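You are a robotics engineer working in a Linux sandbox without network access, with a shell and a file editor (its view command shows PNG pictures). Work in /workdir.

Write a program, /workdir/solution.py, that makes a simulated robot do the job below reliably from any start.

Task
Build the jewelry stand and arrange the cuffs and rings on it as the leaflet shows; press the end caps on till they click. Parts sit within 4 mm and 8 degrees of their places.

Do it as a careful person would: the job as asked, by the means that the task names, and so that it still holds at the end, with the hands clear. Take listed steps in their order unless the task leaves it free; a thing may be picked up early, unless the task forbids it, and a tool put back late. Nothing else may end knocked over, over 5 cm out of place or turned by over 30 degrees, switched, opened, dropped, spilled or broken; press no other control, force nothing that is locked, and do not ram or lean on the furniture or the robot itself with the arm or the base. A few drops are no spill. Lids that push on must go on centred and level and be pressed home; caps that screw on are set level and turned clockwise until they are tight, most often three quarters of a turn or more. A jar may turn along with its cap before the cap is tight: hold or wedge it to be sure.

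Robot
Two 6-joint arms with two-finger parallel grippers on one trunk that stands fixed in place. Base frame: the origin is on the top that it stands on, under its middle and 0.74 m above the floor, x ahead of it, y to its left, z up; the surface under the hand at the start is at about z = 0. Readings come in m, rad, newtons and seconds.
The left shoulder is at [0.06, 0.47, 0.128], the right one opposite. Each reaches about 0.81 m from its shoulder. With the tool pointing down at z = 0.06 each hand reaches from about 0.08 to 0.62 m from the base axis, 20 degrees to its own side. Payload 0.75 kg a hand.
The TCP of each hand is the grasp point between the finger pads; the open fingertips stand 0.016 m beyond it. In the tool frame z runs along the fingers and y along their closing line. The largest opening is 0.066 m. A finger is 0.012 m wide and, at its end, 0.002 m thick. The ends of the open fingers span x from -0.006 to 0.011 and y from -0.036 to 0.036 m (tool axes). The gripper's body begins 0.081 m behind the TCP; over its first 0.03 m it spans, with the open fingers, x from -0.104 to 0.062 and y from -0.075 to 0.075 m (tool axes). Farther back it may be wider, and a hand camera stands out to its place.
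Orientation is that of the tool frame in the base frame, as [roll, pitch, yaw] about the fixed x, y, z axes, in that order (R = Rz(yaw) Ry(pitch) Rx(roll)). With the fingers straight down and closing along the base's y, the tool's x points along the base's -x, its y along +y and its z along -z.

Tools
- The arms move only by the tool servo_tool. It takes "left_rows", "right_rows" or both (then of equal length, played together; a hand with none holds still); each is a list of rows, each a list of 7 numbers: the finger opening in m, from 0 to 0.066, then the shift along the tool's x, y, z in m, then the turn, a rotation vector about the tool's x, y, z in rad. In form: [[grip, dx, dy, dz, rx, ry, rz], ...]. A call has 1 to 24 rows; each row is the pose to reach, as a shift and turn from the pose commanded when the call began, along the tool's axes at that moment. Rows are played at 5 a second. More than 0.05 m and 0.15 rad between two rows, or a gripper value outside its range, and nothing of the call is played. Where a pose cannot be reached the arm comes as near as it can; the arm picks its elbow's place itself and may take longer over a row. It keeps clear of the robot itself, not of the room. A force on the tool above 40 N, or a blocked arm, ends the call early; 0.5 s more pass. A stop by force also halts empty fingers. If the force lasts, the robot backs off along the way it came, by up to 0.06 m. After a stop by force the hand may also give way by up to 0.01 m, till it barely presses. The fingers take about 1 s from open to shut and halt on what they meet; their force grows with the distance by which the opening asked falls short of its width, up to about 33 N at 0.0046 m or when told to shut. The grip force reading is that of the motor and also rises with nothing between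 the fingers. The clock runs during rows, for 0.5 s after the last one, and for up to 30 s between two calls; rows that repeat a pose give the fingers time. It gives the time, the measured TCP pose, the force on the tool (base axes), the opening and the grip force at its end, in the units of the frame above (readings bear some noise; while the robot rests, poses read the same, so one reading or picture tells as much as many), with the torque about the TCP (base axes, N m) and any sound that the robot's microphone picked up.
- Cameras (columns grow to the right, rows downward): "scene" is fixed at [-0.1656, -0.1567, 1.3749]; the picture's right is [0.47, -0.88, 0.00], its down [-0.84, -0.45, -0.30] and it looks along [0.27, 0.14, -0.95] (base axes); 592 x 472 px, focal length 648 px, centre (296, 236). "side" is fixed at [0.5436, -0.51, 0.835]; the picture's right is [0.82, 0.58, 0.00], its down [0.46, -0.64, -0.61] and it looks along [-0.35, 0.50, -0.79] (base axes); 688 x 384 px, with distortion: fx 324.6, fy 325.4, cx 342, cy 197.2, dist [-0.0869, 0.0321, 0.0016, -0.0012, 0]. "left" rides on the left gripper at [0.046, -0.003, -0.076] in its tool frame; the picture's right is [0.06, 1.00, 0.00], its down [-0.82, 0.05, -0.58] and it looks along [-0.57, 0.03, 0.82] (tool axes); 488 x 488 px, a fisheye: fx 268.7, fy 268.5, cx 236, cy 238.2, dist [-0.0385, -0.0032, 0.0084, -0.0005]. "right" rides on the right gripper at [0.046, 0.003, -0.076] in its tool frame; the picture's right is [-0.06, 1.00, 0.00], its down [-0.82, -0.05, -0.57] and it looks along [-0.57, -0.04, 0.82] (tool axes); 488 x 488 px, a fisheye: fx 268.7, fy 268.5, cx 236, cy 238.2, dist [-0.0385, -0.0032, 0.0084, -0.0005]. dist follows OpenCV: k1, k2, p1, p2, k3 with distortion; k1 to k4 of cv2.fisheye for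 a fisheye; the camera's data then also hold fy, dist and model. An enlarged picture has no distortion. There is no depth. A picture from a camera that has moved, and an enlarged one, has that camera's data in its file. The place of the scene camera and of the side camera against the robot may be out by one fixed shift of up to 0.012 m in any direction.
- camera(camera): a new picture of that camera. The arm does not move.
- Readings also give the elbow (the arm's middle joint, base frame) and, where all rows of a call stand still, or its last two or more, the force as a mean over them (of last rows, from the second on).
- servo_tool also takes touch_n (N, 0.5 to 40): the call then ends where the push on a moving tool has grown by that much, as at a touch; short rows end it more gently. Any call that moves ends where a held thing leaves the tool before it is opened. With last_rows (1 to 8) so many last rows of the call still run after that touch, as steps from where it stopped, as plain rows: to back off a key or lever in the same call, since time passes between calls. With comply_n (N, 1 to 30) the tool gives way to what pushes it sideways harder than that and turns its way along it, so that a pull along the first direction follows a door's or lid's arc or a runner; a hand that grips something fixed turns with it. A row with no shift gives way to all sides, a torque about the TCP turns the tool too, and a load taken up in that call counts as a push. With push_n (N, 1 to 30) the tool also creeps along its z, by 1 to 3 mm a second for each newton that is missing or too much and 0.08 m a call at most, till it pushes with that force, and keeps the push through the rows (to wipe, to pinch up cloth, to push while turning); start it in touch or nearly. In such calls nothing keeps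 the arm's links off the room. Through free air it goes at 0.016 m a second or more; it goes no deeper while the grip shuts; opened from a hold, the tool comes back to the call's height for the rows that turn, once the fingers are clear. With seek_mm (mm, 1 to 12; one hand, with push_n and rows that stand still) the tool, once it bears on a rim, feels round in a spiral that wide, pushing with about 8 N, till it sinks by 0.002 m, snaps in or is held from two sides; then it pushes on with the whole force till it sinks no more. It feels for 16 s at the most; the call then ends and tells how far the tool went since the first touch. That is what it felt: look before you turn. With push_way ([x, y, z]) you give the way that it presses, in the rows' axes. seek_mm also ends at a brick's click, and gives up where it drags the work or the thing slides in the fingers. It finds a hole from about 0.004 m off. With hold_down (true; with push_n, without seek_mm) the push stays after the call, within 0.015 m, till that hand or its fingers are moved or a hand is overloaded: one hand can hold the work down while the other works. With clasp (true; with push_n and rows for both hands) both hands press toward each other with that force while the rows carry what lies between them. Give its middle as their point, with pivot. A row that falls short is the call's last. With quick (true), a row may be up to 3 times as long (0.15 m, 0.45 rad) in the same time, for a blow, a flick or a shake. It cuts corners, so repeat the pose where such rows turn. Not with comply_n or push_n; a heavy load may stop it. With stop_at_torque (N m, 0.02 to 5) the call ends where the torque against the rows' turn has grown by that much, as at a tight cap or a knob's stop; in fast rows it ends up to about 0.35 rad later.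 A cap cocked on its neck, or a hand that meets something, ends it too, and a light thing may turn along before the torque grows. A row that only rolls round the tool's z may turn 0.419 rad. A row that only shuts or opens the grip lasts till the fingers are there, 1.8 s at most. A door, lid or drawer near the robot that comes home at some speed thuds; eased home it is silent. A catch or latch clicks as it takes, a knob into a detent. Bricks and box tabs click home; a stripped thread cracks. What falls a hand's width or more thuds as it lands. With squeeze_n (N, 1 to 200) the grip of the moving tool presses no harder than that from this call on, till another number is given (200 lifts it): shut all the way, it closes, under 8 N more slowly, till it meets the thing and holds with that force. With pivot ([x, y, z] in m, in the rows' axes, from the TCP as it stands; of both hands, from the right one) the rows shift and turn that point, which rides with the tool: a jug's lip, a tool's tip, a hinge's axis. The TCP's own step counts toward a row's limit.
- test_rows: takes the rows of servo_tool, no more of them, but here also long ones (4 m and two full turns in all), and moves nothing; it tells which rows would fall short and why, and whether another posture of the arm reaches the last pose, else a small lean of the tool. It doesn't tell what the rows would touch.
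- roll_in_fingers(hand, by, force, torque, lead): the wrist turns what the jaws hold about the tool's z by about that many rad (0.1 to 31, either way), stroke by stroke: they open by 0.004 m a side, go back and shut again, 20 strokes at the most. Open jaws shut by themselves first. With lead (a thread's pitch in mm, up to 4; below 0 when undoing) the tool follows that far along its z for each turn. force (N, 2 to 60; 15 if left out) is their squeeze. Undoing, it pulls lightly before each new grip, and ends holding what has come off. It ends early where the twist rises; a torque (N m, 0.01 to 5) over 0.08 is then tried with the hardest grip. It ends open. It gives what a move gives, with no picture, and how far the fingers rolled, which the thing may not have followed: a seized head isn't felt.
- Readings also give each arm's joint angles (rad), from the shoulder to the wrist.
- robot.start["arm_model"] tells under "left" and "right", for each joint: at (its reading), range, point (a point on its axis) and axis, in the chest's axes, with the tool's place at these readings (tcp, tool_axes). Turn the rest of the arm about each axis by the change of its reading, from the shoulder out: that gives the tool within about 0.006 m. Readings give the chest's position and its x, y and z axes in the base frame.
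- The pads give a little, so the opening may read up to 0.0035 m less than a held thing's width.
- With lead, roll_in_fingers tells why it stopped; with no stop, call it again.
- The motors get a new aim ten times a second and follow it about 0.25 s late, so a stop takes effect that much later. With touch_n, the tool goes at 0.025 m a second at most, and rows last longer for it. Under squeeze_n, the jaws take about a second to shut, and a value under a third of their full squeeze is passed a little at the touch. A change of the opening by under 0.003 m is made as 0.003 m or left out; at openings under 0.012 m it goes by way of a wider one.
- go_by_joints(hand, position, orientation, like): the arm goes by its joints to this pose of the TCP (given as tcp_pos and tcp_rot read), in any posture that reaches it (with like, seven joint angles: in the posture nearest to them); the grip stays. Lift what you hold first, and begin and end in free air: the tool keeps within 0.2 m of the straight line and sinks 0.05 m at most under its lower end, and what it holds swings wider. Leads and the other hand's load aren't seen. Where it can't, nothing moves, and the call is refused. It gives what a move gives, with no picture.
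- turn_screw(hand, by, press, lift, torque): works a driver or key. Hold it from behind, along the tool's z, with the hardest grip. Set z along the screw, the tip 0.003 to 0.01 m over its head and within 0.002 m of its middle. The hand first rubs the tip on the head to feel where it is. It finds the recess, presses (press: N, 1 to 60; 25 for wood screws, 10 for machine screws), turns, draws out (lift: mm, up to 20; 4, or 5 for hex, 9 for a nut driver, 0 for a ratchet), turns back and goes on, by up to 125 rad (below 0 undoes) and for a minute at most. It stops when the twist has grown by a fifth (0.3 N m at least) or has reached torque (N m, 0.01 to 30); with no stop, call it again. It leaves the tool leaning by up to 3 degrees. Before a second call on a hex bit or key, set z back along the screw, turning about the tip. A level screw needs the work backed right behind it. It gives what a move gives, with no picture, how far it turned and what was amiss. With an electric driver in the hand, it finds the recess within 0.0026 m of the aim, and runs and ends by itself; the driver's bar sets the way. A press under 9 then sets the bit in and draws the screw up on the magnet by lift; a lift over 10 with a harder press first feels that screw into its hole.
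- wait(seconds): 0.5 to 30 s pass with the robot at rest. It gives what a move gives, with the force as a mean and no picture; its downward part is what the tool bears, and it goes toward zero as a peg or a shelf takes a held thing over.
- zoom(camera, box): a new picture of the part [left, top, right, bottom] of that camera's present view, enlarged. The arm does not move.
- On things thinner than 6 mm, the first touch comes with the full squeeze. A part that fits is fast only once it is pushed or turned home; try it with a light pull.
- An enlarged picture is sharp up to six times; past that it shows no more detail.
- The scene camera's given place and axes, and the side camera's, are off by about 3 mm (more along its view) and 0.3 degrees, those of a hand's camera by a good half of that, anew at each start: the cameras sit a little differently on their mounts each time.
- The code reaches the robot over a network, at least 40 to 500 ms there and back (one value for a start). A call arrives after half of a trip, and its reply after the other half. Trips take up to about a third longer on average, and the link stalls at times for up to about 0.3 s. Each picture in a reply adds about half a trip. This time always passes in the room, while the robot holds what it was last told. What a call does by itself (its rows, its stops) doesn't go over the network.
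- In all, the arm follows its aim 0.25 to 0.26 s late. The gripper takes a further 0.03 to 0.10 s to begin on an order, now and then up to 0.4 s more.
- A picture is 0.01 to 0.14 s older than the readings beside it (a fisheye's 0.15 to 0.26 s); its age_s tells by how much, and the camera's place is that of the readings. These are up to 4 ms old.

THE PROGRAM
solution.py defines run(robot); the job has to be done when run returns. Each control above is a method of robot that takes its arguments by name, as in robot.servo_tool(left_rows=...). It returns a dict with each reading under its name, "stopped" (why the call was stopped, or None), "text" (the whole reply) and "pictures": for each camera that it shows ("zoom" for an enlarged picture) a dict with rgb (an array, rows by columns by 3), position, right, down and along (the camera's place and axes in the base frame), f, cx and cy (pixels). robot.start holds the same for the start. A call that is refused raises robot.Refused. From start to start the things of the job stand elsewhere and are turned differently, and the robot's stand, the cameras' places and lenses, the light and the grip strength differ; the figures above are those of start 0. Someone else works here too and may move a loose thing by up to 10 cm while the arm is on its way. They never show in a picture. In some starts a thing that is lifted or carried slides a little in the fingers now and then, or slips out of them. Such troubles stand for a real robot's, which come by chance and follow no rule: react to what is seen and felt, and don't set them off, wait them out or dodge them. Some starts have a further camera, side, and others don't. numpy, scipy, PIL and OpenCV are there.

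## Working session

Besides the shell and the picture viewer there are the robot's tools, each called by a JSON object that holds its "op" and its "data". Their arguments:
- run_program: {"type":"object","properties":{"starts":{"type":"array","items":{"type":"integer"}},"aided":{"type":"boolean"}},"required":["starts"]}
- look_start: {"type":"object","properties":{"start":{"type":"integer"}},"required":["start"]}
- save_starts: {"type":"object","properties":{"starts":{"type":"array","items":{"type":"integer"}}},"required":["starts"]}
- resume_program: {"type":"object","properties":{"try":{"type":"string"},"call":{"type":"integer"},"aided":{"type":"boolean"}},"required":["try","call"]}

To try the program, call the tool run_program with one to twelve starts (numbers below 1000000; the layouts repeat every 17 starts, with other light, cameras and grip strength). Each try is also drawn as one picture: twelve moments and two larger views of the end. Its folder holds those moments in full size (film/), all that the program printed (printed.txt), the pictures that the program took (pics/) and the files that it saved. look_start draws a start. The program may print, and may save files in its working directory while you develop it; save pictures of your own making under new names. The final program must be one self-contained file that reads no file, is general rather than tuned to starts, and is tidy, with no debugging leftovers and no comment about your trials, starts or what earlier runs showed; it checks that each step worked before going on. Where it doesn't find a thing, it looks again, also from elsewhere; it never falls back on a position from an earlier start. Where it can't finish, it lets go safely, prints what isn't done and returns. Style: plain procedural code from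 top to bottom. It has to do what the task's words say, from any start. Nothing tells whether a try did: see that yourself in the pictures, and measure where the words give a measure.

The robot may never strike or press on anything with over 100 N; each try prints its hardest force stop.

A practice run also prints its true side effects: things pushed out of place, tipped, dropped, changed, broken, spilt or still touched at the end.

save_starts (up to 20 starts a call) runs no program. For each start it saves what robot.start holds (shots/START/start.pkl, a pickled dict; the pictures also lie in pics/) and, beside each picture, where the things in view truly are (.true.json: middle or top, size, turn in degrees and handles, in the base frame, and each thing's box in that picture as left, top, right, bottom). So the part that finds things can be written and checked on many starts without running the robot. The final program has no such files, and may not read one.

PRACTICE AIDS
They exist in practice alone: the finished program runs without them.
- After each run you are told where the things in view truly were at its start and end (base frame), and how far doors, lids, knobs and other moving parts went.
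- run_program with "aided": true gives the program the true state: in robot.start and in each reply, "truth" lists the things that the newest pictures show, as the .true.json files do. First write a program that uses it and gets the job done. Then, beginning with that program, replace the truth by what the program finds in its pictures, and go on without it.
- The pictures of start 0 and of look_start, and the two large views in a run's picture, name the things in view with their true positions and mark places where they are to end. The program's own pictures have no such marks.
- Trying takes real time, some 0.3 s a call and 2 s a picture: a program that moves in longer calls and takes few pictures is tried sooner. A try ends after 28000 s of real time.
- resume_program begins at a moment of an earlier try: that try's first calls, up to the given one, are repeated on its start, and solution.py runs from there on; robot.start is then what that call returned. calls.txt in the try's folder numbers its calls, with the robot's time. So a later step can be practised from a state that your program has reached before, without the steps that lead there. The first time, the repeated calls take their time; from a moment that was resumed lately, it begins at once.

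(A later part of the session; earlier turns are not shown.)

```bash
cd /workdir && cat src/c_vision.py
```

```text
# ----------------------------------------------------------------------------------------- vision

LYING = spread((1, 1, 0.4), (0.7, 0.7, 2.5))
LEVEL = spread((1, 1, 0.1), (0.2, 0.2, 2.5))
SEATED = spread((0.8, 0.8, 0.3), (0.6, 0.6, 2))
HANGING = spread((2, 1, 1), (0.3, 0.3, 2.5))
LOOSE = spread((3, 3, 2), 4)


def make_view(picture, T):
    """A picture prepared for measuring, taken by a camera at pose T."""
    rgb = picture["rgb"].astype(np.float32)
    view = dict(T=T, doubt=spread(0.2, 0.02), f=np.array([picture["f"], picture.get("fy", picture["f"])]), rgb=rgb,
                centre=np.array([picture["cx"], picture["cy"]]) - 0.5,
                fisheye=picture["dist"] if picture.get("model") == "fisheye" else None,
                tone=cv2.GaussianBlur(np.sqrt(rgb + 10), (0, 0), 0.7), free=np.zeros(rgb.shape[:2], np.uint8))
    view["free"][2:-2, 2:-2] = 1
    if view["fisheye"] is not None:
        rows, columns = np.indices(rgb.shape[:2])
        view["free"] &= np.hypot(columns - view["centre"][0], rows - view["centre"][1]) < 0.94 * picture["f"]
    view["light"] = light_on_mat(view)
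    return view


def camera_pose(picture):
    axes = np.column_stack([picture["right"], picture["down"], picture["along"]])
    return pose(picture["position"], Rotation.from_matrix(axes).as_matrix())


def project(view, points):
    d = (points - view["T"][:3, 3]) @ view["T"][:3, :3]
    if view["fisheye"] is None:
        return d[..., :2] / np.maximum(d[..., 2:], MM) * view["f"] + view["centre"]
    r = norm(d[..., :2], axis=-1, keepdims=True) + 1e-12
    angle = np.minimum(np.arctan2(r, d[..., 2:]), 1.5)
    angle = angle * np.polyval([*view["fisheye"][::-1], 1], angle ** 2)
    return d[..., :2] * angle / r * view["f"] + view["centre"]


def pixel_size(view, point):
    """Metres that a pixel spans at this point."""
    ray = point - view["T"][:3, 3]
    return (norm(ray) if view["fisheye"] is not None else ray @ view["T"][:3, 2]) / view["f"][0]


def sample(image, pixels, mode=cv2.INTER_LINEAR):
    grid = pixels.astype(np.float32).reshape(len(pixels), -1, 2)
    return cv2.remap(image, grid, None, mode).reshape(pixels.shape[:-1] + image.shape[2:])


def in_view(view, points):
    return sample(view["free"], project(view, points), cv2.INTER_NEAREST) > 0 if len(points) else np.zeros(0, bool)


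def cover(view, image, points, rim=1):
    """Clears the pixels that the convex hull of some points takes up."""
    corners = cv2.convexHull(np.clip(project(view, points), -9000, 9000).astype(np.int32))
    cv2.fillConvexPoly(image, corners, 0)
    cv2.polylines(image, [corners], True, 0, rim)


def edge_frames(view, points, along):
    """For bits of edge: their pixels, tangents and lengths, and how a shift moves each across itself."""
    pixels = project(view, points)
    slopes = np.stack([(project(view, points + 1e-5 * axis) - pixels) / 1e-5 for axis in np.eye(3)], 1)
    spans = (slopes * along[..., None]).sum(1)
    return pixels, unit(spans), norm(spans, axis=1), dot(slopes, (unit(spans)[:, ::-1] * [-1, 1])[:, None])


def contrast_across(view, pixels, tangents, reach):
    scan = pixels[:, None] + np.arange(-reach - 1, reach + 2)[:, None] * (tangents[:, ::-1] * [-1, 1])[:, None]
    tone = sum(sample(view["tone"], scan + shift * tangents[:, None]) for shift in (-1.5, 0, 1.5)) / 3
    free = sample(view["free"], scan, cv2.INTER_NEAREST)
    return norm(tone[:, 2:] - tone[:, :-2], axis=2) * free[:, 2:] * free[:, :-2]


def nearest_edges(contrast, expected, width):
    """For each profile, the offset of the best edge near the expected one, and its weight (0 to 1)."""
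    before, here, after = contrast[:, :-2], contrast[:, 1:-1], contrast[:, 2:]
    peak = (here > before) & (here >= after) & (before > 0) & (after > 0)
    offsets = np.arange(here.shape[1]) - here.shape[1] // 2
    offsets = offsets + peak * 0.5 * (before - after) / np.minimum(before - 2 * here + after, -1e-9)
    weights = peak * here ** 2 / (here ** 2 + 0.6) * np.exp(-0.5 * ((offsets - expected[:, None]) / width) ** 2)
    best = np.arange(len(here)), weights.argmax(1)
    return offsets[best], weights[best]


def fit(view, shape, guess, covariance, blockers=()):
    """Moves a shape from the guess till its edges lie on those of the picture.

    Gives the pose, its covariance, the share of its visible edges that were found (support), that share
    in the direction where it is least (weakest), and the length of the visible edges.
    """
    T, stiffness, reach = guess, inv(covariance), None
    while reach != 4:
        points, along, _ = outline(shape, T, view["T"][:3, 3], blockers)
        seen = in_view(view, points)
        if seen.sum() < 8:
            return dict(pose=guess, covariance=covariance, support=0.0, weakest=0.0, length=0.0)
        pixels, tangents, spans, slopes = edge_frames(view, points[seen], along[seen])
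        J = np.c_[slopes, np.cross(points[seen] - T[:3, 3], slopes)]
        spans = spans / np.maximum(np.maximum(1 - cdist(pixels, pixels) / 4, 0) @ np.minimum(spans, 4) / 4, 1)
        shares = np.minimum(spans, 6) / np.minimum(spans, 6).sum()
        reach = max(4, int(reach / 2.5)) if reach else int(np.clip(3 * np.sqrt(dot(J @ covariance, J) @ shares), 5, 60))
        contrast = contrast_across(view, pixels, tangents, reach)
        back, step = step_to(T, guess), np.zeros(6)
        if reach > 5:
            reward = cv2.GaussianBlur(contrast ** 2 / (contrast ** 2 + 1.5), (0, 1), reach / 14)
            cloud = inv(stiffness + J.T @ (J * shares[:, None]) * 9 / reach ** 2)
            for _ in range(7):
                trials = np.r_[[step], RANDOM.multivariate_normal(step, cloud, 500, method="cholesky")]
                offsets = np.clip(np.rint(trials @ J.T).astype(int) + reach, 0, 2 * reach)
                scores = 60 * reward[np.arange(len(J)), offsets] @ shares
                best = trials[np.argsort(dot((trials - back) @ stiffness, trials - back) / 2 - scores)[:20]]
                step, cloud = best[0], 0.3 * cloud + 0.9 * np.cov(best.T)
        trust = shares * min(300, spans.sum() / 2)
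        for width in (2.0, 1.5, 1.0, 1.0):
            offsets, weights = nearest_edges(contrast, J @ step, width)
            information = stiffness + J.T @ (J * (trust * weights)[:, None])
            step = np.linalg.solve(information, stiffness @ back + J.T @ (trust * weights * offsets))
        T = moved(T, step)
    sectors = shares * (tangents @ rot(2, np.arange(8) * np.pi / 8)[:, :2, 0].T).T ** 6
    return dict(pose=T, covariance=inv(information), support=weights @ shares,
                weakest=((sectors @ weights + 0.02 * weights @ shares) / (sectors.sum(1) + 0.02)).min(),
                length=spans.sum() * pixel_size(view, T[:3, 3]))


def onto_level(view, pixels, height):
    """Where the rays of pixels meet a level plane."""
    d = (np.asarray(pixels, float) - view["centre"]) / view["f"]
    if view["fisheye"] is not None:
        r = angle = norm(d, axis=-1, keepdims=True) + 1e-9
        for _ in range(4):
            angle = r / np.polyval([*view["fisheye"][::-1], 1], angle ** 2)
        d = d * np.tan(np.minimum(angle, 1.5)) / r
    rays = np.concatenate([d, np.ones_like(d[..., :1])], -1) @ view["T"][:3, :3].T
    return view["T"][:3, 3] + rays * (height - view["T"][2, 3]) / np.minimum(rays[..., 2:], -1e-6)


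def hue_of(rgb):
    log = np.log(rgb + 12)
    return np.stack([log[..., 0] - log[..., 1], (log[..., 0] + log[..., 1]) / 2 - log[..., 2]], -1)


def light_on_mat(view):
    """How bright the mat is, or would be, in this picture, and the colour cast that it shows."""
    rows, columns = np.nonzero(view["free"][::12, ::12])
    places, rgb = onto_level(view, np.c_[columns, rows] * 12, 5 * MM), view["rgb"][rows * 12, columns * 12]
    height = ground_height(places)
    near = (height < 10 * MM) & (places[:, 0] < 0.12) & (places[:, 0] > -0.4) & (np.abs(places[:, 1]) < 0.5)
    mat = near & (height > 0)
    level = np.median((rgb.mean(1) / np.where(mat, 1, 2.3))[near]) if near.sum() > 20 else 75.0
    cast = 0.75 * (np.median(hue_of(rgb[mat]), 0) - MAT_HUE) if mat.sum() > 20 else 0 * MAT_HUE
    return level, np.clip(cast, -0.2, 0.2)


def likeness(rgb, colour, light):
    """How well each pixel matches a colour (0 to 1) in the light of a view."""
    (path, width, (low, high)), (level, cast) = COLOURS[colour], light
    hue, squares = hue_of(rgb) - cast, []
    for a, b in zip(np.float32(path[:-1]), np.float32(path[1:])):
        share = np.clip((hue - a) @ (b - a) / ((b - a) @ (b - a)), 0, 1)
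        squares.append(((hue - a - share[..., None] * (b - a)) ** 2).sum(-1))
    bright = rgb.mean(-1) / level + 0.01
    off = np.log(np.clip(bright, low, high) / bright) / 0.2
    match = np.exp(-0.5 * (np.min(squares, 0) / width ** 2 + off ** 2))
    return np.maximum(match, 0.6 * (rgb[..., 1] > 240)) if colour in ("gold", "silver") else match


def edge_maps(tone):
    """For eight directions of the normal: how surely an edge runs there (0 to 1)."""
    gx, gy = cv2.Sobel(tone, -1, 1, 0) / 4, cv2.Sobel(tone, -1, 0, 1) / 4
    xx, xy, yy = dot(gx, gx), dot(gx, gy), dot(gy, gy)
    maps = []
    for angle in np.arange(8) * np.pi / 8:
        excess = np.maximum((xx - yy) * np.cos(2 * angle) + 2 * xy * np.sin(2 * angle), 0)
        maps.append(cv2.GaussianBlur(excess ** 2 / ((excess + 1.5) * (xx + yy + 0.01)), (0, 0), 1.0))
    return np.array(maps, np.float32)


def edge_bins(view, points, along):
    spans = project(view, points + along / 2) - project(view, points - along / 2)
    return np.rint(np.arctan2(spans[:, 0], -spans[:, 1]) * 8 / np.pi).astype(int) % 8, norm(spans, axis=1)


def skin_and_margin(view, shape, T, points, outward, blockers=()):
    """Pixels on the shape, and pixels just outside its silhouette."""
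    eye, rim = view["T"][:3, 3], norm(outward, axis=1) > 0
    skin = apply(T, shape["skin"])
    skin = skin[(dot(shape["skin_normals"] @ T[:3, :3].T, unit(eye - skin)) > 0.2) & unhidden(skin, eye, blockers)]
    rays = unit(points[rim] - eye)
    away = unit(outward[rim] - rays * dot(rays, outward[rim])[:, None])
    return project(view, skin), project(view, points[rim] + 2.5 * MM * away)


def tint_of(view, part, blockers):
    """Hue and brightness of a part's upper faces, without the glints; None if too little of them shows."""
    shape, T, eye, (level, cast) = part["shape"], part["pose"], view["T"][:3, 3], view["light"]
    skin, normals = apply(T, shape["skin"]), shape["skin_normals"] @ T[:3, :3].T
    rgb = sample(view["rgb"], project(view, skin))
    rgb = rgb[(normals[:, 2] > 0.3) & (dot(normals, unit(eye - skin)) > 0.2) & (rgb[:, 1] < 200)
              & in_view(view, skin) & unhidden(skin, eye, [(shape, T), *blockers])]
    if len(rgb) < 5:
        return None
    return np.r_[np.median(hue_of(rgb), 0) - cast, np.log(np.median(rgb.mean(1) + 1) / level) / 2]


def sweep(view, part, centre, span):
    """Tries every way that the part can lie within span of a place; gives the best ways and poses."""
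    shape, eye = part["shape"], view["T"][:3, 3]
    cell = max(0.7 * MM, shape["radius"] / 40)
    scale = max(1.0, cell / pixel_size(view, centre))
    slide = int(span / pixel_size(view, centre) / scale) + 1
    half = slide + int(1.5 * shape["radius"] / pixel_size(view, centre) / scale) + 6
    middle = project(view, centre)
    size = int(round(2 * half * scale))
    grid = middle + (np.indices((size, size)).transpose(2, 1, 0) + 0.5 - size / 2)
    rgb, free = [cv2.resize(sample(view[key], grid).astype(np.float32), (2 * half, 2 * half),
                            interpolation=cv2.INTER_AREA) for key in ("rgb", "free")]
    free = cv2.erode(free, np.ones((5, 5))) > 0.99
    maps = np.r_[edge_maps(np.sqrt(rgb + 10)), [likeness(rgb, part["colour"], view["light"])]] * free
    windows = np.lib.stride_tricks.sliding_window_view(maps.astype(np.float32), (2 * slide, 2 * slide), (1, 2))

    def gather(layers, pixels):
        index = np.clip(np.rint((pixels - middle) / scale).astype(int) + half - slide, 0, 2 * (half - slide))
        return windows[layers, index[:, 1], index[:, 0]].mean(0) if len(index) else 0

    found = []
    for way, (R, turn, pitch) in enumerate(part["lies"]):
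        for heading in np.arange(0, turn, pitch) * DEG:
            T = set_down(shape, pose(centre, rot(2, heading) @ R), ground_height(centre))
            T[:3, 3] = onto_level(view, middle, T[2, 3])
            points, along, outward = outline(shape, T, eye)
            bins, spans = edge_bins(view, points, along)
            weights = np.cumsum(spans * np.where(norm(outward, axis=1) > 0, 1, 0.5))
            pick = np.searchsorted(weights, (np.arange(70) + 0.5) / 70 * weights[-1])
            skin, margin = skin_and_margin(view, shape, T, points[pick], outward[pick])
            score = gather(bins[pick], project(view, points[pick]))
            score = score + 0.4 * gather(8, skin[:30]) - 0.25 * gather(8, margin[::2])
            row, column = np.unravel_index(score.argmax(), score.shape)
            T[:3, 3] = onto_level(view, middle + (np.array([column, row]) + 0.5 - slide) * scale, T[2, 3])
            found.append((score.max(), way, T))
    found.sort(key=lambda entry: -entry[0])
    ways = [entry[1] for entry in found]
    return [(way, T) for rank, (score, way, T) in enumerate(found)
            if (rank < 2 or way not in ways[:rank]) and score > 0.75 * found[0][0]]


def refit(view, part, guess, slack, blockers):
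    """A fit with its merit (how sure it is, 0 to 1) and its gain (how much of the picture it explains)."""
    shape = part["shape"]
    result = fit(view, shape, guess, slack + carried(view["doubt"], guess[:3, 3]), blockers)
    points, _, outward = outline(shape, result["pose"], view["T"][:3, 3], blockers)
    matches = []
    for pixels in skin_and_margin(view, shape, result["pose"], points, outward, blockers):
        pixels = pixels[sample(view["free"], pixels, cv2.INTER_NEAREST) > 0] if len(pixels) else pixels
        matches.append(likeness(sample(view["rgb"], pixels), part["colour"], view["light"]).mean()
                       if len(pixels) else 0.0)
    colour = 0.3 + 0.7 * matches[0] - 0.2 * matches[1]
    support = (result["support"] + result["weakest"]) / 2
    shown = in_view(view, points).sum() / max(len(points), 1)
    return dict(result, merit=support * colour * shown * result["length"] / (result["length"] + shape["radius"]),
                gain=(support - 0.3) * np.sqrt(result["length"]) * colour)


def fits_lying(view, part, T, blockers):
    """Fits of a part that lies near T: one for each way in which it may rest on the steps of the ground."""
    shape, guesses, results = part["shape"], [], []
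    heights = np.unique(ground_height(apply(T, shape["points"] * 1.2)))

    def resting(T, guess, inset):
        for _ in range(2):
            guess[:3, 3] = onto_level(view, project(view, T[:3, 3]), guess[2, 3])
            guess = settled(shape, guess, inset * MM) if inset else guess
        return guess

    for height, inset in [(height, inset) for inset in (0, 1, -2)[:2 * len(heights) - 1] for height in heights]:
        guess = resting(T, set_down(shape, T, height), inset)
        if all(np.abs(guess - other)[2] @ [1, 1, 1, 30] > 0.06 for other in guesses):
            result = refit(view, part, guess, spread((2, 2, 0.4), (0.6, 0.6, 6)), blockers)
            if inset:
                result = refit(view, part, resting(result["pose"], result["pose"].copy(), inset), LYING, blockers)
            if inset or len(heights) == 1 or is_borne(shape, result["pose"]):
                guesses.append(guess)
                results.append(result)
    return results


def edge_evidence(view, shape, T, blockers):
    """The length in mm of the shape's visible edges that the view bears out, less that of the others."""
    points, along, _ = outline(shape, T, view["T"][:3, 3], blockers)
    seen = in_view(view, points)
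    if seen.sum() < 3:
        return 0.0
    pixels, tangents, spans, _ = edge_frames(view, points[seen], along[seen])
    weights = nearest_edges(contrast_across(view, pixels, tangents, 6), 0 * spans, 2)[1]
    return (2 * weights - 1) @ spans * pixel_size(view, T[:3, 3]) / MM


def unexplained_edges(view, known):
    """Edge strength all over the picture, without the fixture and the parts that are known."""
    tone = view["tone"]
    strength = dot(*[cv2.Sobel(tone, -1, 1, 0) / 4] * 2) + dot(*[cv2.Sobel(tone, -1, 0, 1) / 4] * 2)
    strength = strength / (strength + 3) * cv2.erode(view["free"], np.ones((5, 5)))
    pixels = np.indices(strength[::4, ::4].shape).transpose(1, 2, 0)[..., ::-1] * 4
    places = onto_level(view, pixels, 15 * MM)
    rims = np.min([np.abs(distance((T, size * [1, 1, 9]), places)) for T, size in GROUND], 0) < 9 * MM
    weight = np.where(rims | (ground_height(places) > 20 * MM), 0.4, 1.0)
    strength *= cv2.resize(weight, strength.shape[::-1], interpolation=cv2.INTER_NEAREST)
    for part in known:
        cover(view, strength, apply(part["pose"], part["shape"]["points"] * 1.05), 5)
    return strength


def is_taken(part, T, others):
    """Whether another part lies at T."""
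    points = apply(T, part["shape"]["points"][::5])
    return any((distance(obstacle, points) < 0.5 * MM).mean() > 0.2 for other in others for obstacle in hull(other))


def odds(part, T):
    """How readily a pose is believed: less where a find came to nothing, or where only a fall would leave it."""
    letdowns = sum(norm(T[:3, 3] - place) < 10 * MM for place in part["ruled out"])
    upside_down = T[2, 2] < -0.7 and part["kind"] not in ("bar", "ring")
    return 0.7 ** (letdowns + (upside_down and not part["fallen"]))


def search(view, parts, least):
    """Looks all over a picture for the parts whose pose isn't known, and notes those of enough merit."""
    known = [part for part in parts if part["pose"] is not None]
    edges = unexplained_edges(view, known)
    small = cv2.resize(view["rgb"], None, fx=0.5, fy=0.5, interpolation=cv2.INTER_AREA)
    for part in [part for part in parts if part["pose"] is None]:
        radius, blockers = part["shape"]["radius"], blockers_of(known)
        results = [refit(view, part, T, SEATED, blockers) for T in part["pockets"] if not is_taken(part, T, known)]
        results = [dict(result, gain=2 * result["gain"]) for result in results]
        match = likeness(small, part["colour"], view["light"])
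        evidence = match * cv2.resize(cv2.dilate(edges, np.ones((3, 3))), match.shape[::-1])
        size = radius / pixel_size(view, onto_level(view, np.array(edges.shape[::-1]) / 2, 0)) / 2
        evidence = cv2.GaussianBlur(evidence, (0, 0), 0.6 * size)
        strongest = evidence.max()
        for _ in range(14):
            row, column = np.unravel_index(evidence.argmax(), evidence.shape)
            if evidence[row, column] <= strongest * (0.7 if any(r["merit"] > 0.45 for r in results) else 0.12):
                break
            cv2.circle(evidence, (int(column), int(row)), int(1.3 * size) + 1, 0, -1)
            centre = onto_level(view, [2 * column + 0.5, 2 * row + 0.5], 9 * MM + min(radius / 2, 20 * MM))
            for way, T in sweep(view, part, centre, 0.8 * radius + 3 * MM):
                for result in fits_lying(view, part, T, blockers):
                    belief = odds(part, result["pose"]) * (0.75 if ground_height(result["pose"][:3, 3]) > 20 * MM else 1)
                    if not is_taken(part, result["pose"], known):
                        results.append(dict(result, merit=result["merit"] * belief,
                                            gain=result["gain"] * belief * (0.85 if way else 1)))
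        enough = max([least] + [0.7 * result["merit"] for result in results])
        results = [result for result in results if result["merit"] > enough]
        if results:
            best = max(results, key=lambda result: result["gain"])
            part.update(pose=best["pose"], merit=best["merit"])
            known.append(part)
            cover(view, edges, apply(part["pose"], part["shape"]["points"] * 1.05), 5)


def stitch(whole, zooms, T):
    """One large view from enlarged pictures of the same fixed camera."""
    scale = np.median([zoom["f"] for zoom in zooms]) / whole["f"]
    base = cv2.resize(whole["rgb"].astype(np.float32), None, fx=scale, fy=scale, interpolation=cv2.INTER_LINEAR)
    total, weight = base * 1e-3, np.full(base.shape[:2], 1e-3, np.float32)
    for zoom in zooms:
        k = scale * whole["f"] / zoom["f"]
        shift = [scale * whole[c] - 0.5 - k * (zoom[c] - 0.5) for c in ("cx", "cy")]
        rows, columns = np.indices(zoom["rgb"].shape[:2])
        inset = np.minimum(np.minimum(rows, rows[::-1]), np.minimum(columns, columns[:, ::-1]))
        layers = np.dstack([zoom["rgb"], np.minimum(inset, 20)]).astype(np.float32)
        layers = cv2.warpAffine(layers, np.c_[k * np.eye(2), shift], base.shape[1::-1], flags=cv2.INTER_LINEAR)
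        inner = layers[..., 3] > 10
        total += layers[..., :3] * layers[..., 3:] * (base[inner].mean(0) / layers[inner][:, :3].mean(0))
        weight += layers[..., 3]
    x, y, width, height = cv2.boundingRect((weight > 0.5).astype(np.uint8))
    box = np.s_[y:y + height, x:x + width]
    return make_view(dict(rgb=np.minimum(total / weight[..., None], 255)[box], f=scale * whole["f"],
                          cx=scale * whole["cx"] - x, cy=scale * whole["cy"] - y), T)
```

```bash
cd /workdir && cat src/d_arm.py src/e_plan.py
```

```text
# --------------------------------------------------------------------------------------- the arms

class Setback(Exception):
    """A step went wrong in a way that calls for a new look and a new try."""


SHOULDERS = dict(left=at(60, 470, 128), right=at(60, -470, 128))
TRUNK = [solid(0, 0, 15, (50, 15)), solid(-40, 0, 300, (28, 300), rot(1, -8 * DEG)),
         solid(60, 470, 60, (105, 60)), solid(60, -470, 60, (105, 60))]
READING_SIGNS = dict(left=np.array([-1, 1, 1, -1, 1, -1]), right=np.ones(6))
UPPER_ARM, FOREARM, HAND = np.array([0.05955, 0, 0.3]), 0.3, 0.1997
LOWEST, HIGHEST = np.array([-3.0, -1.7, 0.42, -3.0, 0.14, -3.0]), np.array([3.0, 1.19, 3.05, 3.0, 2.17, 3.0])
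WIDE_OPEN = 66 * MM

# How a joint trails its command: by a sag and, against its way, by a band of friction. Both are
# given at no load (rad) and for each N m. STILL is the least change that a reading shows for sure.
SAG = np.array([(0, -2.5, 0, 0, 2, 0), (0, -2.1, -3.2, -8, -8, 0)]) * 1e-3
BAND = np.array([(5.5, 4, 9, 2, 4, 5), (0, 1.1, 0, 0, 0, 0)]) * 1e-3
STILL = np.array([0.7, 0.7, 0.9, 2, 1.5, 3]) * 1e-3
STIFFNESS = np.array([43, 265, 227, 10, 37, 10])

# What parts the true tool from the one that is read: the shoulder's pose, the joints' zeros, their
# give under load, and a rest that holds only near one posture.
USUAL_LOAD = np.array([0, 6, 3.5, 0, 0, 0])
REST = spread(0.9, 0.2)
ERRORS = np.diag(np.r_[np.array([9, 9, 3, 5, 5, 8, 15, 15, 40, 45, 45, 45, 0.1, 2, 15, 20, 20, 10]) ** 2 * 1e-6,
                       np.diag(REST)])

# The hand in the tool's frame: the finger on the +y side when shut, and the body.
FINGER_SLICES = [lattice((back, front, 3 + (z < -5)), (inner, outer, 2), (z, z, 1))
                 for z, back, front, inner, outer in (
                     (15.35, -1.5, 8.2, 0, 2.3), (11, -3, 9, 0.4, 4.3), (5, -5.1, 10.2, 1, 7.2),
                     (-3, -7.9, 11.8, 1.8, 10.9), (-13, -11.4, 13.7, 2.8, 15.6), (-25, -15.5, 16.1, 4, 21.3),
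                     (-40, -20.2, 19.6, 5.5, 26.2), (-60, -25, 26, 7.5, 27), (-75, -21, 21, 7.5, 30))]
FINGER = np.concatenate(FINGER_SLICES[:-1])
FINGER_EDGES = [[(-2.2, 0.2, 13.45), (-19.8, 5.1, -35.3)], [(-0.1, 0, 15.35), (6.7, 0, 15.35)],
                [(8.5, 2.9, 13.85), (14.35, 15.15, -14.85)]]
BODY = np.r_[lattice((-22, 22, 3), (-75, 75, 9), (-111, -78, 2)), lattice((35, 62, 2), (-14, 14, 3), (-100, -66, 2)),
             lattice((-104, -45, 4), (-24, 24, 3), (-150, -81, 3)), lattice((-32, 32, 2), (-35, 35, 3), (-200, -130, 3))]
BALL = np.r_[np.eye(3), -np.eye(3)]
TIPS, TIP_CORNER = np.array([(3.3, 0, 15.35), (7.4, 0, 15.35)]) * MM


def chain(q):
    """The joints' axes, a point on each, and the tool's pose, in the shoulder's frame."""
    R, axes = np.eye(3), []
    for joint, axis in enumerate((2, 1, 1, 2, 1, 2)):
        R = R @ rot(axis, q[..., joint])
        axes.append(R[..., axis])
        if joint == 1:
            elbow = R @ UPPER_ARM
    wrist = elbow + FOREARM * axes[3]
    points = np.stack([0 * elbow, 0 * elbow, elbow, wrist, wrist, wrist], -2)
    return np.stack(axes, -2), points, pose(wrist + HAND * axes[5], R)


def arm_angles(outward, upward):
    """Shoulder and elbow angles that put the wrist at this place; NaN where it is out of reach."""
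    length, offset = norm(UPPER_ARM), np.arctan2(UPPER_ARM[0], UPPER_ARM[2])
    cosine = (outward ** 2 + upward ** 2 - length ** 2 - FOREARM ** 2) / (2 * length * FOREARM)
    bend = np.arccos(np.where(np.abs(cosine) < 1, cosine, np.nan))
    lean = np.arctan2(outward, upward) - np.arctan2(FOREARM * np.sin(bend), length + FOREARM * np.cos(bend))
    return lean - offset, bend + offset


def inverse(T):
    """Joint angles for a tool pose in the shoulder's frame."""
    wrist = T[..., :3, 3] - HAND * T[..., :3, 2]
    waist = np.arctan2(wrist[..., 1], wrist[..., 0])
    shoulder, elbow = arm_angles(np.hypot(wrist[..., 0], wrist[..., 1]), wrist[..., 2])
    R = np.swapaxes(rot(2, waist) @ rot(1, shoulder + elbow), -1, -2) @ T[..., :3, :3]
    return np.stack([waist, shoulder, elbow, np.arctan2(R[..., 1, 2], R[..., 0, 2]),
                     np.arccos(np.clip(R[..., 2, 2], -1, 1)), np.arctan2(R[..., 2, 1], -R[..., 2, 0])], -1)


def loads(q):
    """The torques of the arm's own weight."""
    axes, points, T = chain(q)
    elbow, wrist = points[..., 2, :], points[..., 3, :]
    masses = (0.8, elbow / 2, 2), (0.7, (elbow + wrist) / 2, 3), (0.8, wrist + T[..., :3, :3] @ [-0.01, 0, 0.08], 6)
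    return sum(dot(axes, np.cross(centre[..., None, :] - points, -9.81 * mass * Z)) * (np.arange(6) < joints)
               for mass, centre, joints in masses)


def true_tool(arm, q=None, errors=None):
    """Where the tool truly is at a reading of the joints."""
    q, e = arm["q"] if q is None else q, arm["errors"] if errors is None else errors
    q = q + e[..., 6:12] + e[..., 12:18] * (loads(q) - USUAL_LOAD)
    return moved(moved(arm["shoulder"], e[..., :6]) @ chain(q)[2], e[..., 18:])


def joints_for(arm, T):
    """The reading of the joints at which the tool truly is at T."""
    e = arm["errors"]
    q = inverse(inv(moved(arm["shoulder"], e[:6])) @ moved(T, -e[18:])) - e[6:12]
    return q - e[12:18] * (loads(q) - USUAL_LOAD)


def fingers(opening):
    finger = FINGER + Y * opening / 2
    return finger, finger * [1, -1, 1]


def links(arm, q):
    """Points round the top of the upper arm and the forearm."""
    q = q + arm["errors"][6:12]
    points = chain(q)[1]
    line = points[..., 2:3, :] + np.linspace(0, 1, 5)[:, None] * (points[..., 3:4, :] - points[..., 2:3, :])
    corner = rot(2, q[..., 0]) @ rot(1, q[..., 1]) @ (UPPER_ARM * Z)
    around = np.concatenate([corner[..., None, :], line], -2)[..., None, :] + 42 * MM * BALL
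    return apply(moved(arm["shoulder"], arm["errors"][:6]), around.reshape(q.shape[:-1] + (6 * len(BALL), 3)))


def note(arm, reply):
    """Keeps the readings of a reply."""
    hand = arm["hand"]
    T = pose(reply[hand + "_tcp_pos"], Rotation.from_euler("xyz", reply[hand + "_tcp_rot"]).as_matrix())
    arm.update(q=inverse(inv(SHOULDERS[hand]) @ T), opening=reply[hand + "_opening"],
               force=norm(reply[hand + "_contact_force"]))
    arm["clicked"] = arm.get("clicked") or any(sound in reply["text"] for sound in ("snap", "click"))
    return reply


def go_by_joints(arm, q):
    """Moves freely to a command of the joints; after it, the commanded pose is known for sure."""
    T = SHOULDERS[arm["hand"]] @ chain(q)[2]
    note(arm, arm["robot"].go_by_joints(hand=arm["hand"], position=T[:3, 3].tolist(),
                                        orientation=Rotation.from_matrix(T[:3, :3]).as_euler("xyz").tolist(),
                                        like=np.insert(q * READING_SIGNS[arm["hand"]], 2, 0).tolist()))
    arm.update(command=q, adrift=False)


def in_rows(corners, shift, turn):
    """Joint angles along a path of corners, so close that the tool keeps to these steps."""
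    rows = []
    for a, b in zip(corners[:-1], corners[1:]):
        T = chain(np.linspace(a, b, 5))[2]
        turns = Rotation.from_matrix(T[1:, :3, :3] @ np.swapaxes(T[:-1, :3, :3], 1, 2)).magnitude()
        count = 4 * max(norm(np.diff(T[:, :3, 3], axis=0), axis=1).max() / shift, turns.max() / turn)
        rows += list(np.linspace(a, b, int(count) + 2)[1:])
    return np.array(rows)


def play(arm, commands):
    """Sends joint commands as rows."""
    commands = in_rows([arm["command"], *commands], 46 * MM, 0.14)
    for batch in np.array_split(commands, 1 + (len(commands) - 1) // 24):
        steps = inv(chain(arm["command"])[2]) @ chain(batch)[2]
        rows = np.c_[np.full(len(batch), arm["grip"]), steps[:, :3, 3], Rotation.from_matrix(steps[:, :3, :3]).as_rotvec()]
        reply = note(arm, arm["robot"].servo_tool(**{arm["hand"] + "_rows": rows.tolist()}))
        arm["command"] = batch[-1]
        if reply["stopped"]:
            arm.update(command=arm["q"], adrift=True)
            raise Setback(f"the {arm['hand']} arm was stopped: {reply['stopped']}")


def set_grip(arm, opening):
    arm["grip"] = float(np.clip(opening, 0, WIDE_OPEN))
    play(arm, [arm["command"]] * 2)


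def at_rest(arm, q):
    """The command that holds the joints at q, in the middle of their bands of friction."""
    return q + SAG[0] + SAG[1] * loads(q) + arm["sag"]


def friction(arm, q):
    return (BAND[0] + BAND[1] * np.abs(loads(q))) * arm["band"]


def drive(arm, path, learn=True):
    """Runs through readings of the joints, one a row, and leads each joint by its sag and friction."""
    if not ((path > LOWEST - 0.03) & (path < HIGHEST + 0.03)).all():
        raise Setback("a pose is out of reach")
    ways = np.clip((path - np.r_[[arm["q"]] * 3, path][:-3]) / STILL, -1, 1)
    leading = at_rest(arm, path) + ways * friction(arm, path)
    play(arm, [*leading, leading[-1], at_rest(arm, path[-1])])
    miss = path[-1] - arm["q"]
    if learn and np.abs(miss).max() > 0.03:
        arm["adrift"] = True
    elif learn:
        arm["sag"] = arm["sag"] + 0.35 * miss
        arm["band"] = np.clip(arm["band"] + 0.2 * miss * ways[-1] / friction(arm, path[-1]), 0.4, 2.5)


def glide(arm, T, learn=True):
    """Moves the tool in a straight line, and eases off at the end."""
    now = true_tool(arm)
    step = step_to(now, T)
    count = int(max(norm(step[:3]) / (6 * MM), norm(step[3:]) / 0.05)) + 1
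    path = joints_for(arm, moved(now, np.sin(np.linspace(0, np.pi / 2, count + 1))[1:, None] * step))
    drive(arm, arm["q"] + (path - arm["q"] + np.pi) % (2 * np.pi) - np.pi, learn)


def align(arm, T, focus, across, upward):
    """Brings the tool to T, till a point that rides with it is within these distances of its place."""
    for count in range(7):
        miss = apply(true_tool(arm), focus) - apply(T, focus)
        if norm(miss[:2]) < across and abs(miss[2]) < upward and norm(step_to(true_tool(arm), T)[3:]) < DEG:
            break
        glide(arm, T)
        short = norm(step_to(true_tool(arm), T)[:3])
        if arm["force"] > 13 and short > 3 * MM:
            raise Setback(f"the {arm['hand']} hand has met something")
        if count > 2 and short > 12 * MM:
            raise Setback(f"the {arm['hand']} hand doesn't get to its place")


# --------------------------------------------------------------------------------------- planning

HOVER, MARGIN = 22 * MM, 9 * MM


def obstacles_of(cell, but=None):
    return cell["fixed"] + [obstacle for part in cell["parts"] if part is not but and part["pose"] is not None
                            for obstacle in hull(part)]


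def gaps(arm, q, T, opening, obstacles, load=np.zeros((0, 3))):
    """Least distances of postures from each obstacle; they count for less the farther from the tips."""
    hand = np.concatenate([*fingers(opening), BODY, load])
    points = np.concatenate([apply(T, hand), links(arm, q)], -2)
    scales = np.r_[1 + np.maximum(TIPS[2] - hand[:, 2], 0) / (70 * MM), np.full(points.shape[-2] - len(hand), 4)]
    squares, result = dot(points, points), []
    for obstacle in obstacles:
        centre, distances = obstacle[0][:3, 3], np.full(points.shape[:-1], np.inf)
        near = squares - 2 * points @ centre + centre @ centre < (norm(obstacle[1]) + 50 * MM) ** 2
        distances[near] = distance(obstacle, points[near])
        result.append((distances / scales).min(-1))
    return np.stack(result, -1)


def strain(q):
    """Cost of a posture: it grows near the joints' limits and as the arm stretches."""
    room = np.nan_to_num(np.minimum(q - LOWEST, HIGHEST - q))
    cost = ((np.array([0.1, 0.1, 0.3, 0.1, 0.2, 0.15]) / np.maximum(room, 1e-6)) ** 2).sum(-1) + 0.1 * q[..., 3] ** 2
    return np.where(room.min(-1) > 0.08, cost, np.inf)


def lifted(q, height, pull=0.0):
    """The posture q with the tool at least at this height over the table, and drawn in by pull."""
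    _, points, T = chain(q)
    upward = points[3, 2] + max(0, height - T[2, 3] - SHOULDERS["left"][2, 3])
    outward = min(norm(points[3, :2]) - pull, np.sqrt(max(0.58, norm(points[3])) ** 2 - upward ** 2))
    shoulder, elbow = arm_angles(outward, upward)
    return np.r_[q[0], shoulder, elbow, q[3], np.clip(q[4] + q[1] + q[2] - shoulder - elbow, 0.25, 2.1), q[5]]


def travel(arm, goal):
    """Goes to a posture by the shortest route that keeps well clear of everything."""
    if arm["adrift"]:
        arm["sag"] = np.zeros(6)
        go_by_joints(arm, at_rest(arm, arm["q"]))
    part = arm["held"]
    load = apply(part["in hand"], part["shape"]["skin"]) if part else np.zeros((0, 3))
    obstacles, routes = [solid(0, 0, 0, (900, 900, 50))] + obstacles_of(arm["cell"], part), []
    usual = [[(height, 0), (height, pull), (height, 0)]
             for height in (0.0, 0.12, 0.16, 0.2, 0.25, 0.32) for pull in (0, 0.07, 0.16)]
    for count, (first, middle, last) in enumerate([*usual, *RANDOM.uniform((0, -0.12), (0.32, 0.1), (250, 3, 2))]):
        a, b = lifted(arm["q"], *first), lifted(goal, *last)
        corners = np.array([arm["q"], a, lifted((a + b) / 2, *middle), b, goal])
        if ((corners > LOWEST - 0.03) & (corners < HIGHEST + 0.03)).all():
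            path = np.r_[corners[:1], in_rows(corners, 26 * MM, 0.11)]
            gap = gaps(arm, path, true_tool(arm, path), arm["opening"], obstacles, load)
            if (gap >= np.minimum(gap[0], 0.5 * MM) - 1e-6)[:, 1:].all():
                routes.append((len(path) + (np.maximum(24 * MM - gap, 0) ** 2).sum() / (7 * MM) ** 2, path))
        if count >= len(usual) and len(routes) > 5:
            break
    if not routes:
        raise Setback("no free route")
    path = min(routes, key=lambda route: route[0])[1]
    end = len(path) - 1
    times = np.unique(np.clip(np.r_[0.3, np.arange(0.8, end - 1), end - 0.9, end - 0.4, end - 0.1, end], 0.1, end))
    drive(arm, np.stack([np.interp(times, np.arange(end + 1), joint) for joint in path.T], 1))


def parking(arm):
    return inverse(pose((0.22, 0, 0.2), DOWN))


def park(arm):
    if np.abs(arm["q"] - parking(arm)).max() > 0.1:
        travel(arm, parking(arm))


def make_way(arm):
    for other in arm["cell"]["arms"]:
        if other is not arm:
            park(other)


def grasps_of(kind):
    """The ways to hold a kind of part: the tool's poses in the part's frame, the widths, and the costs."""
    grasps = []
    for axis, width, height, depths in kind["holds"]:
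        for rank, depth in enumerate(depths):
            for pitch in np.arange(-180, 180, 10) * DEG:
                for half in HALF_TURN:
                    R = rot(2, np.pi / 2 * (axis == "x")) @ rot(1, pitch) @ DOWN @ half
                    grasps.append((pose(Z * height * MM - R @ (TIPS - Z * depth * MM), R), width * MM, 0.8 * rank))
    return [np.array(column) for column in zip(*grasps)]


def clearing_height(part, T, tools):
    """How far tools must rise till their tips are above the part at T."""
    top = apply(T, part["shape"]["points"])[:, 2].max()
    return top + 5 * MM - (tools[..., 2, :3] @ TIPS + tools[..., 2, 3]) + 5 * MM * np.abs(tools[..., 2, 0])


def grasp_costs(arm, part, T, entry, wanted=True):
    """For each wanted grasp of the part at T: the cost of coming down to it, and the best tool pose."""
    poses, widths, _ = part["grasps"]
    tools = T @ pose(R=part["same"]) @ poses[:, None]
    tilts = np.arccos(np.clip(-tools[..., 2, 2], -1, 1))
    index = np.nonzero(np.reshape(wanted, (-1, 1)) & (tilts < 63 * DEG) & (np.abs(tools[..., 2, 1]) < 0.65))
    costs = np.full(tilts.shape, np.inf)
    if len(index[0]):
        heights = np.maximum(clearing_height(part, T, tools[index]), entry + 4 * MM) + HOVER
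        stops = raised(tools[index][:, None], heights[:, None] * [0, 0.15, 0.4, 1])
        q = joints_for(arm, stops.reshape(-1, 4, 4)).reshape(-1, 4, 6)
        cost = (strain(q[:, 0]) + strain(q[:, 3])) / 2 + (tilts[index] / (40 * DEG)) ** 2 + 9 * tools[index][:, 2, 1] ** 2
        cost[np.abs(q[:, 0] - q[:, 3]).max(1) > 1] = np.inf
        obstacles = obstacles_of(arm["cell"], part) + hull(part, T)
        for width in np.unique(widths):
            rows = np.flatnonzero((cost < 12) & (widths[index[0]] == width))
            for batch in np.array_split(rows, 1 + len(rows) // 200):
                gap = gaps(arm, q[batch], stops[batch], min(width + MARGIN, WIDE_OPEN), obstacles).min(1)
                cost[batch] += np.where(gap > 0.5 * MM, (1.6 * MM / gap) ** 2, np.inf).sum(-1)
        cost[cost > 12] = np.inf
        for trouble in arm["troubles"]:
            apart = inv(trouble) @ tools[index]
            cost += 1.5 * (norm(apart[:, :3, 3], axis=1) < 60 * MM) * (np.trace(apart, 0, 1, 2) > 2 + 2 * np.cos(45 * DEG))
        costs[index] = cost
    return costs.min(1), tools[np.arange(len(tools)), costs.argmin(1)]


def best_move(arm, part, taking, target):
    """The cheapest way for an arm to bring a part to a target, given the costs of taking it."""
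    putting = grasp_costs(arm, part, target["pose"], target["entry"], np.isfinite(taking[0]))
    costs = taking[0] + putting[0] + part["grasps"][2]
    best = costs.argmin()
    return dict(cost=costs[best], arm=arm, part=part, target=target, take=taking[1][best], put=putting[1][best],
                width=part["grasps"][1][best])


def move_as_held(arm, targets):
    """The cheapest way to bring the held part to one of some targets, as it now sits in the fingers."""
    part = arm["held"]
    held = dict(part, grasps=(inv(part["in hand"])[None], np.array([arm["opening"]]), np.zeros(1)))
    moves = [best_move(arm, held, (np.zeros(1), np.zeros((1, 4, 4))), target) for target in targets]
    return dict(min(moves, key=lambda move: move["cost"]), part=part)


def free_spots(cell, part):
    """Level places with room for the part, those that both arms reach best first."""
    spots = apply(cell["base"], lattice((130, 300, 18), (-250, 250, 51), (0, 0, 1)))
    spots[:, 2] = ground_height(spots) + 8 * MM
    walls = [(T, size * [1, 1, 20]) for T, size in GROUND] + obstacles_of(cell, part)[len(GROUND) + 1:]
    room = np.min([np.abs(distance(wall, spots)) for wall in walls], 0) - part["shape"]["radius"]
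    costs = norm((spots - cell["base"][:3, 3] - [0.2, 0, 0])[:, :2], axis=1) + 4 * np.maximum(35 * MM - room, 0)
    chosen = []
    for spot in spots[np.argsort(costs)]:
        if len(chosen) < 3 and spot[2] < 20 * MM and all(norm(spot - other) > 60 * MM for other in chosen):
            chosen.append(spot)
    return chosen


def resting_places(cell, part):
    """Targets on the table where the part can be put down, in all the ways that it can lie."""
    for spot in free_spots(cell, part):
        for R, turn, _ in sorted(part["lies"], key=lambda lie: -lie[0][2, 2]):
            for heading in np.arange(0, turn, 45) * DEG:
                T = set_down(part["shape"], pose(spot, rot(2, heading) @ R), ground_height(spot))
                yield dict(pose=T, entry=0.0, parents=[], seat=False)


def takings_of(cell, parts):
    """For each part and each arm, the costs of all the ways to take the part."""
    return [(arm, part, grasp_costs(arm, part, part["pose"], 0)) for part in parts for arm in cell["arms"]]


def plan(cell, parts, seat):
    """The next move toward a seat: straight there if that is easy, else to a place where it gets easier."""
    takings = takings_of(cell, parts)
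    best = min((best_move(*taking, seat) for taking in takings), key=lambda move: move["cost"])
    if best["cost"] > 10:
        _, part, _ = min(takings, key=lambda taking: taking[2][0].min())
        takings = [taking for taking in takings if taking[1] is part]
        puttings = [(arm, part, grasp_costs(arm, part, seat["pose"], seat["entry"])) for arm in cell["arms"]]
        for target in resting_places(cell, part):
            move = min((best_move(*taking, target) for taking in takings), key=lambda move: move["cost"])
            if move["cost"] + 5 < best["cost"]:
                onward = min(best_move(*putting, target)["cost"] for putting in puttings)
                move["cost"] += 2 + min(onward, 40 - 10 * nearest_alike(part, target["pose"], seat["pose"])[2, 2])
                best = min(best, move, key=lambda move: move["cost"])
            if best["cost"] < 13:
                break
    return best if np.isfinite(best["cost"]) else clearing_move(cell, part)


def clearing_move(cell, part):
    """A move that takes a close neighbour of a part away to a free spot, if there is one."""
    def gap_to(other):
        return min(distance(obstacle, apply(part["pose"], part["shape"]["skin"])).min() for obstacle in hull(other))

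    others = [other for other in cell["parts"] if other is not part and other["pose"] is not None and not other["seat"]]
    for other in sorted((other for other in others if gap_to(other) < 50 * MM), key=gap_to):
        takings = takings_of(cell, [other])
        for target in resting_places(cell, other):
            move = min((best_move(*taking, target) for taking in takings), key=lambda move: move["cost"])
            if np.isfinite(move["cost"]):
                return move
    return None


def vantages(arm, point, ahead, aside=0.05):
    """Postures that have a point this far ahead of the hand and in its camera's sight, all round the tool's axis."""
    outward = np.arctan2(*(point - arm["shoulder"][:3, 3])[1::-1])
    R = rot(2, outward) @ rot(1, -np.array([5, 20, 35])[:, None] * DEG) @ ROUND[::2] @ DOWN
    T = pose(point - R @ [-aside, 0, ahead], R).reshape(-1, 4, 4)
    q = joints_for(arm, T)
    q, T = q[strain(q) < 2], T[strain(q) < 2]
    q = q[gaps(arm, q, T, WIDE_OPEN, obstacles_of(arm["cell"])).min(1) > 20 * MM]
    return q[np.argsort(q[:, 5])]
```

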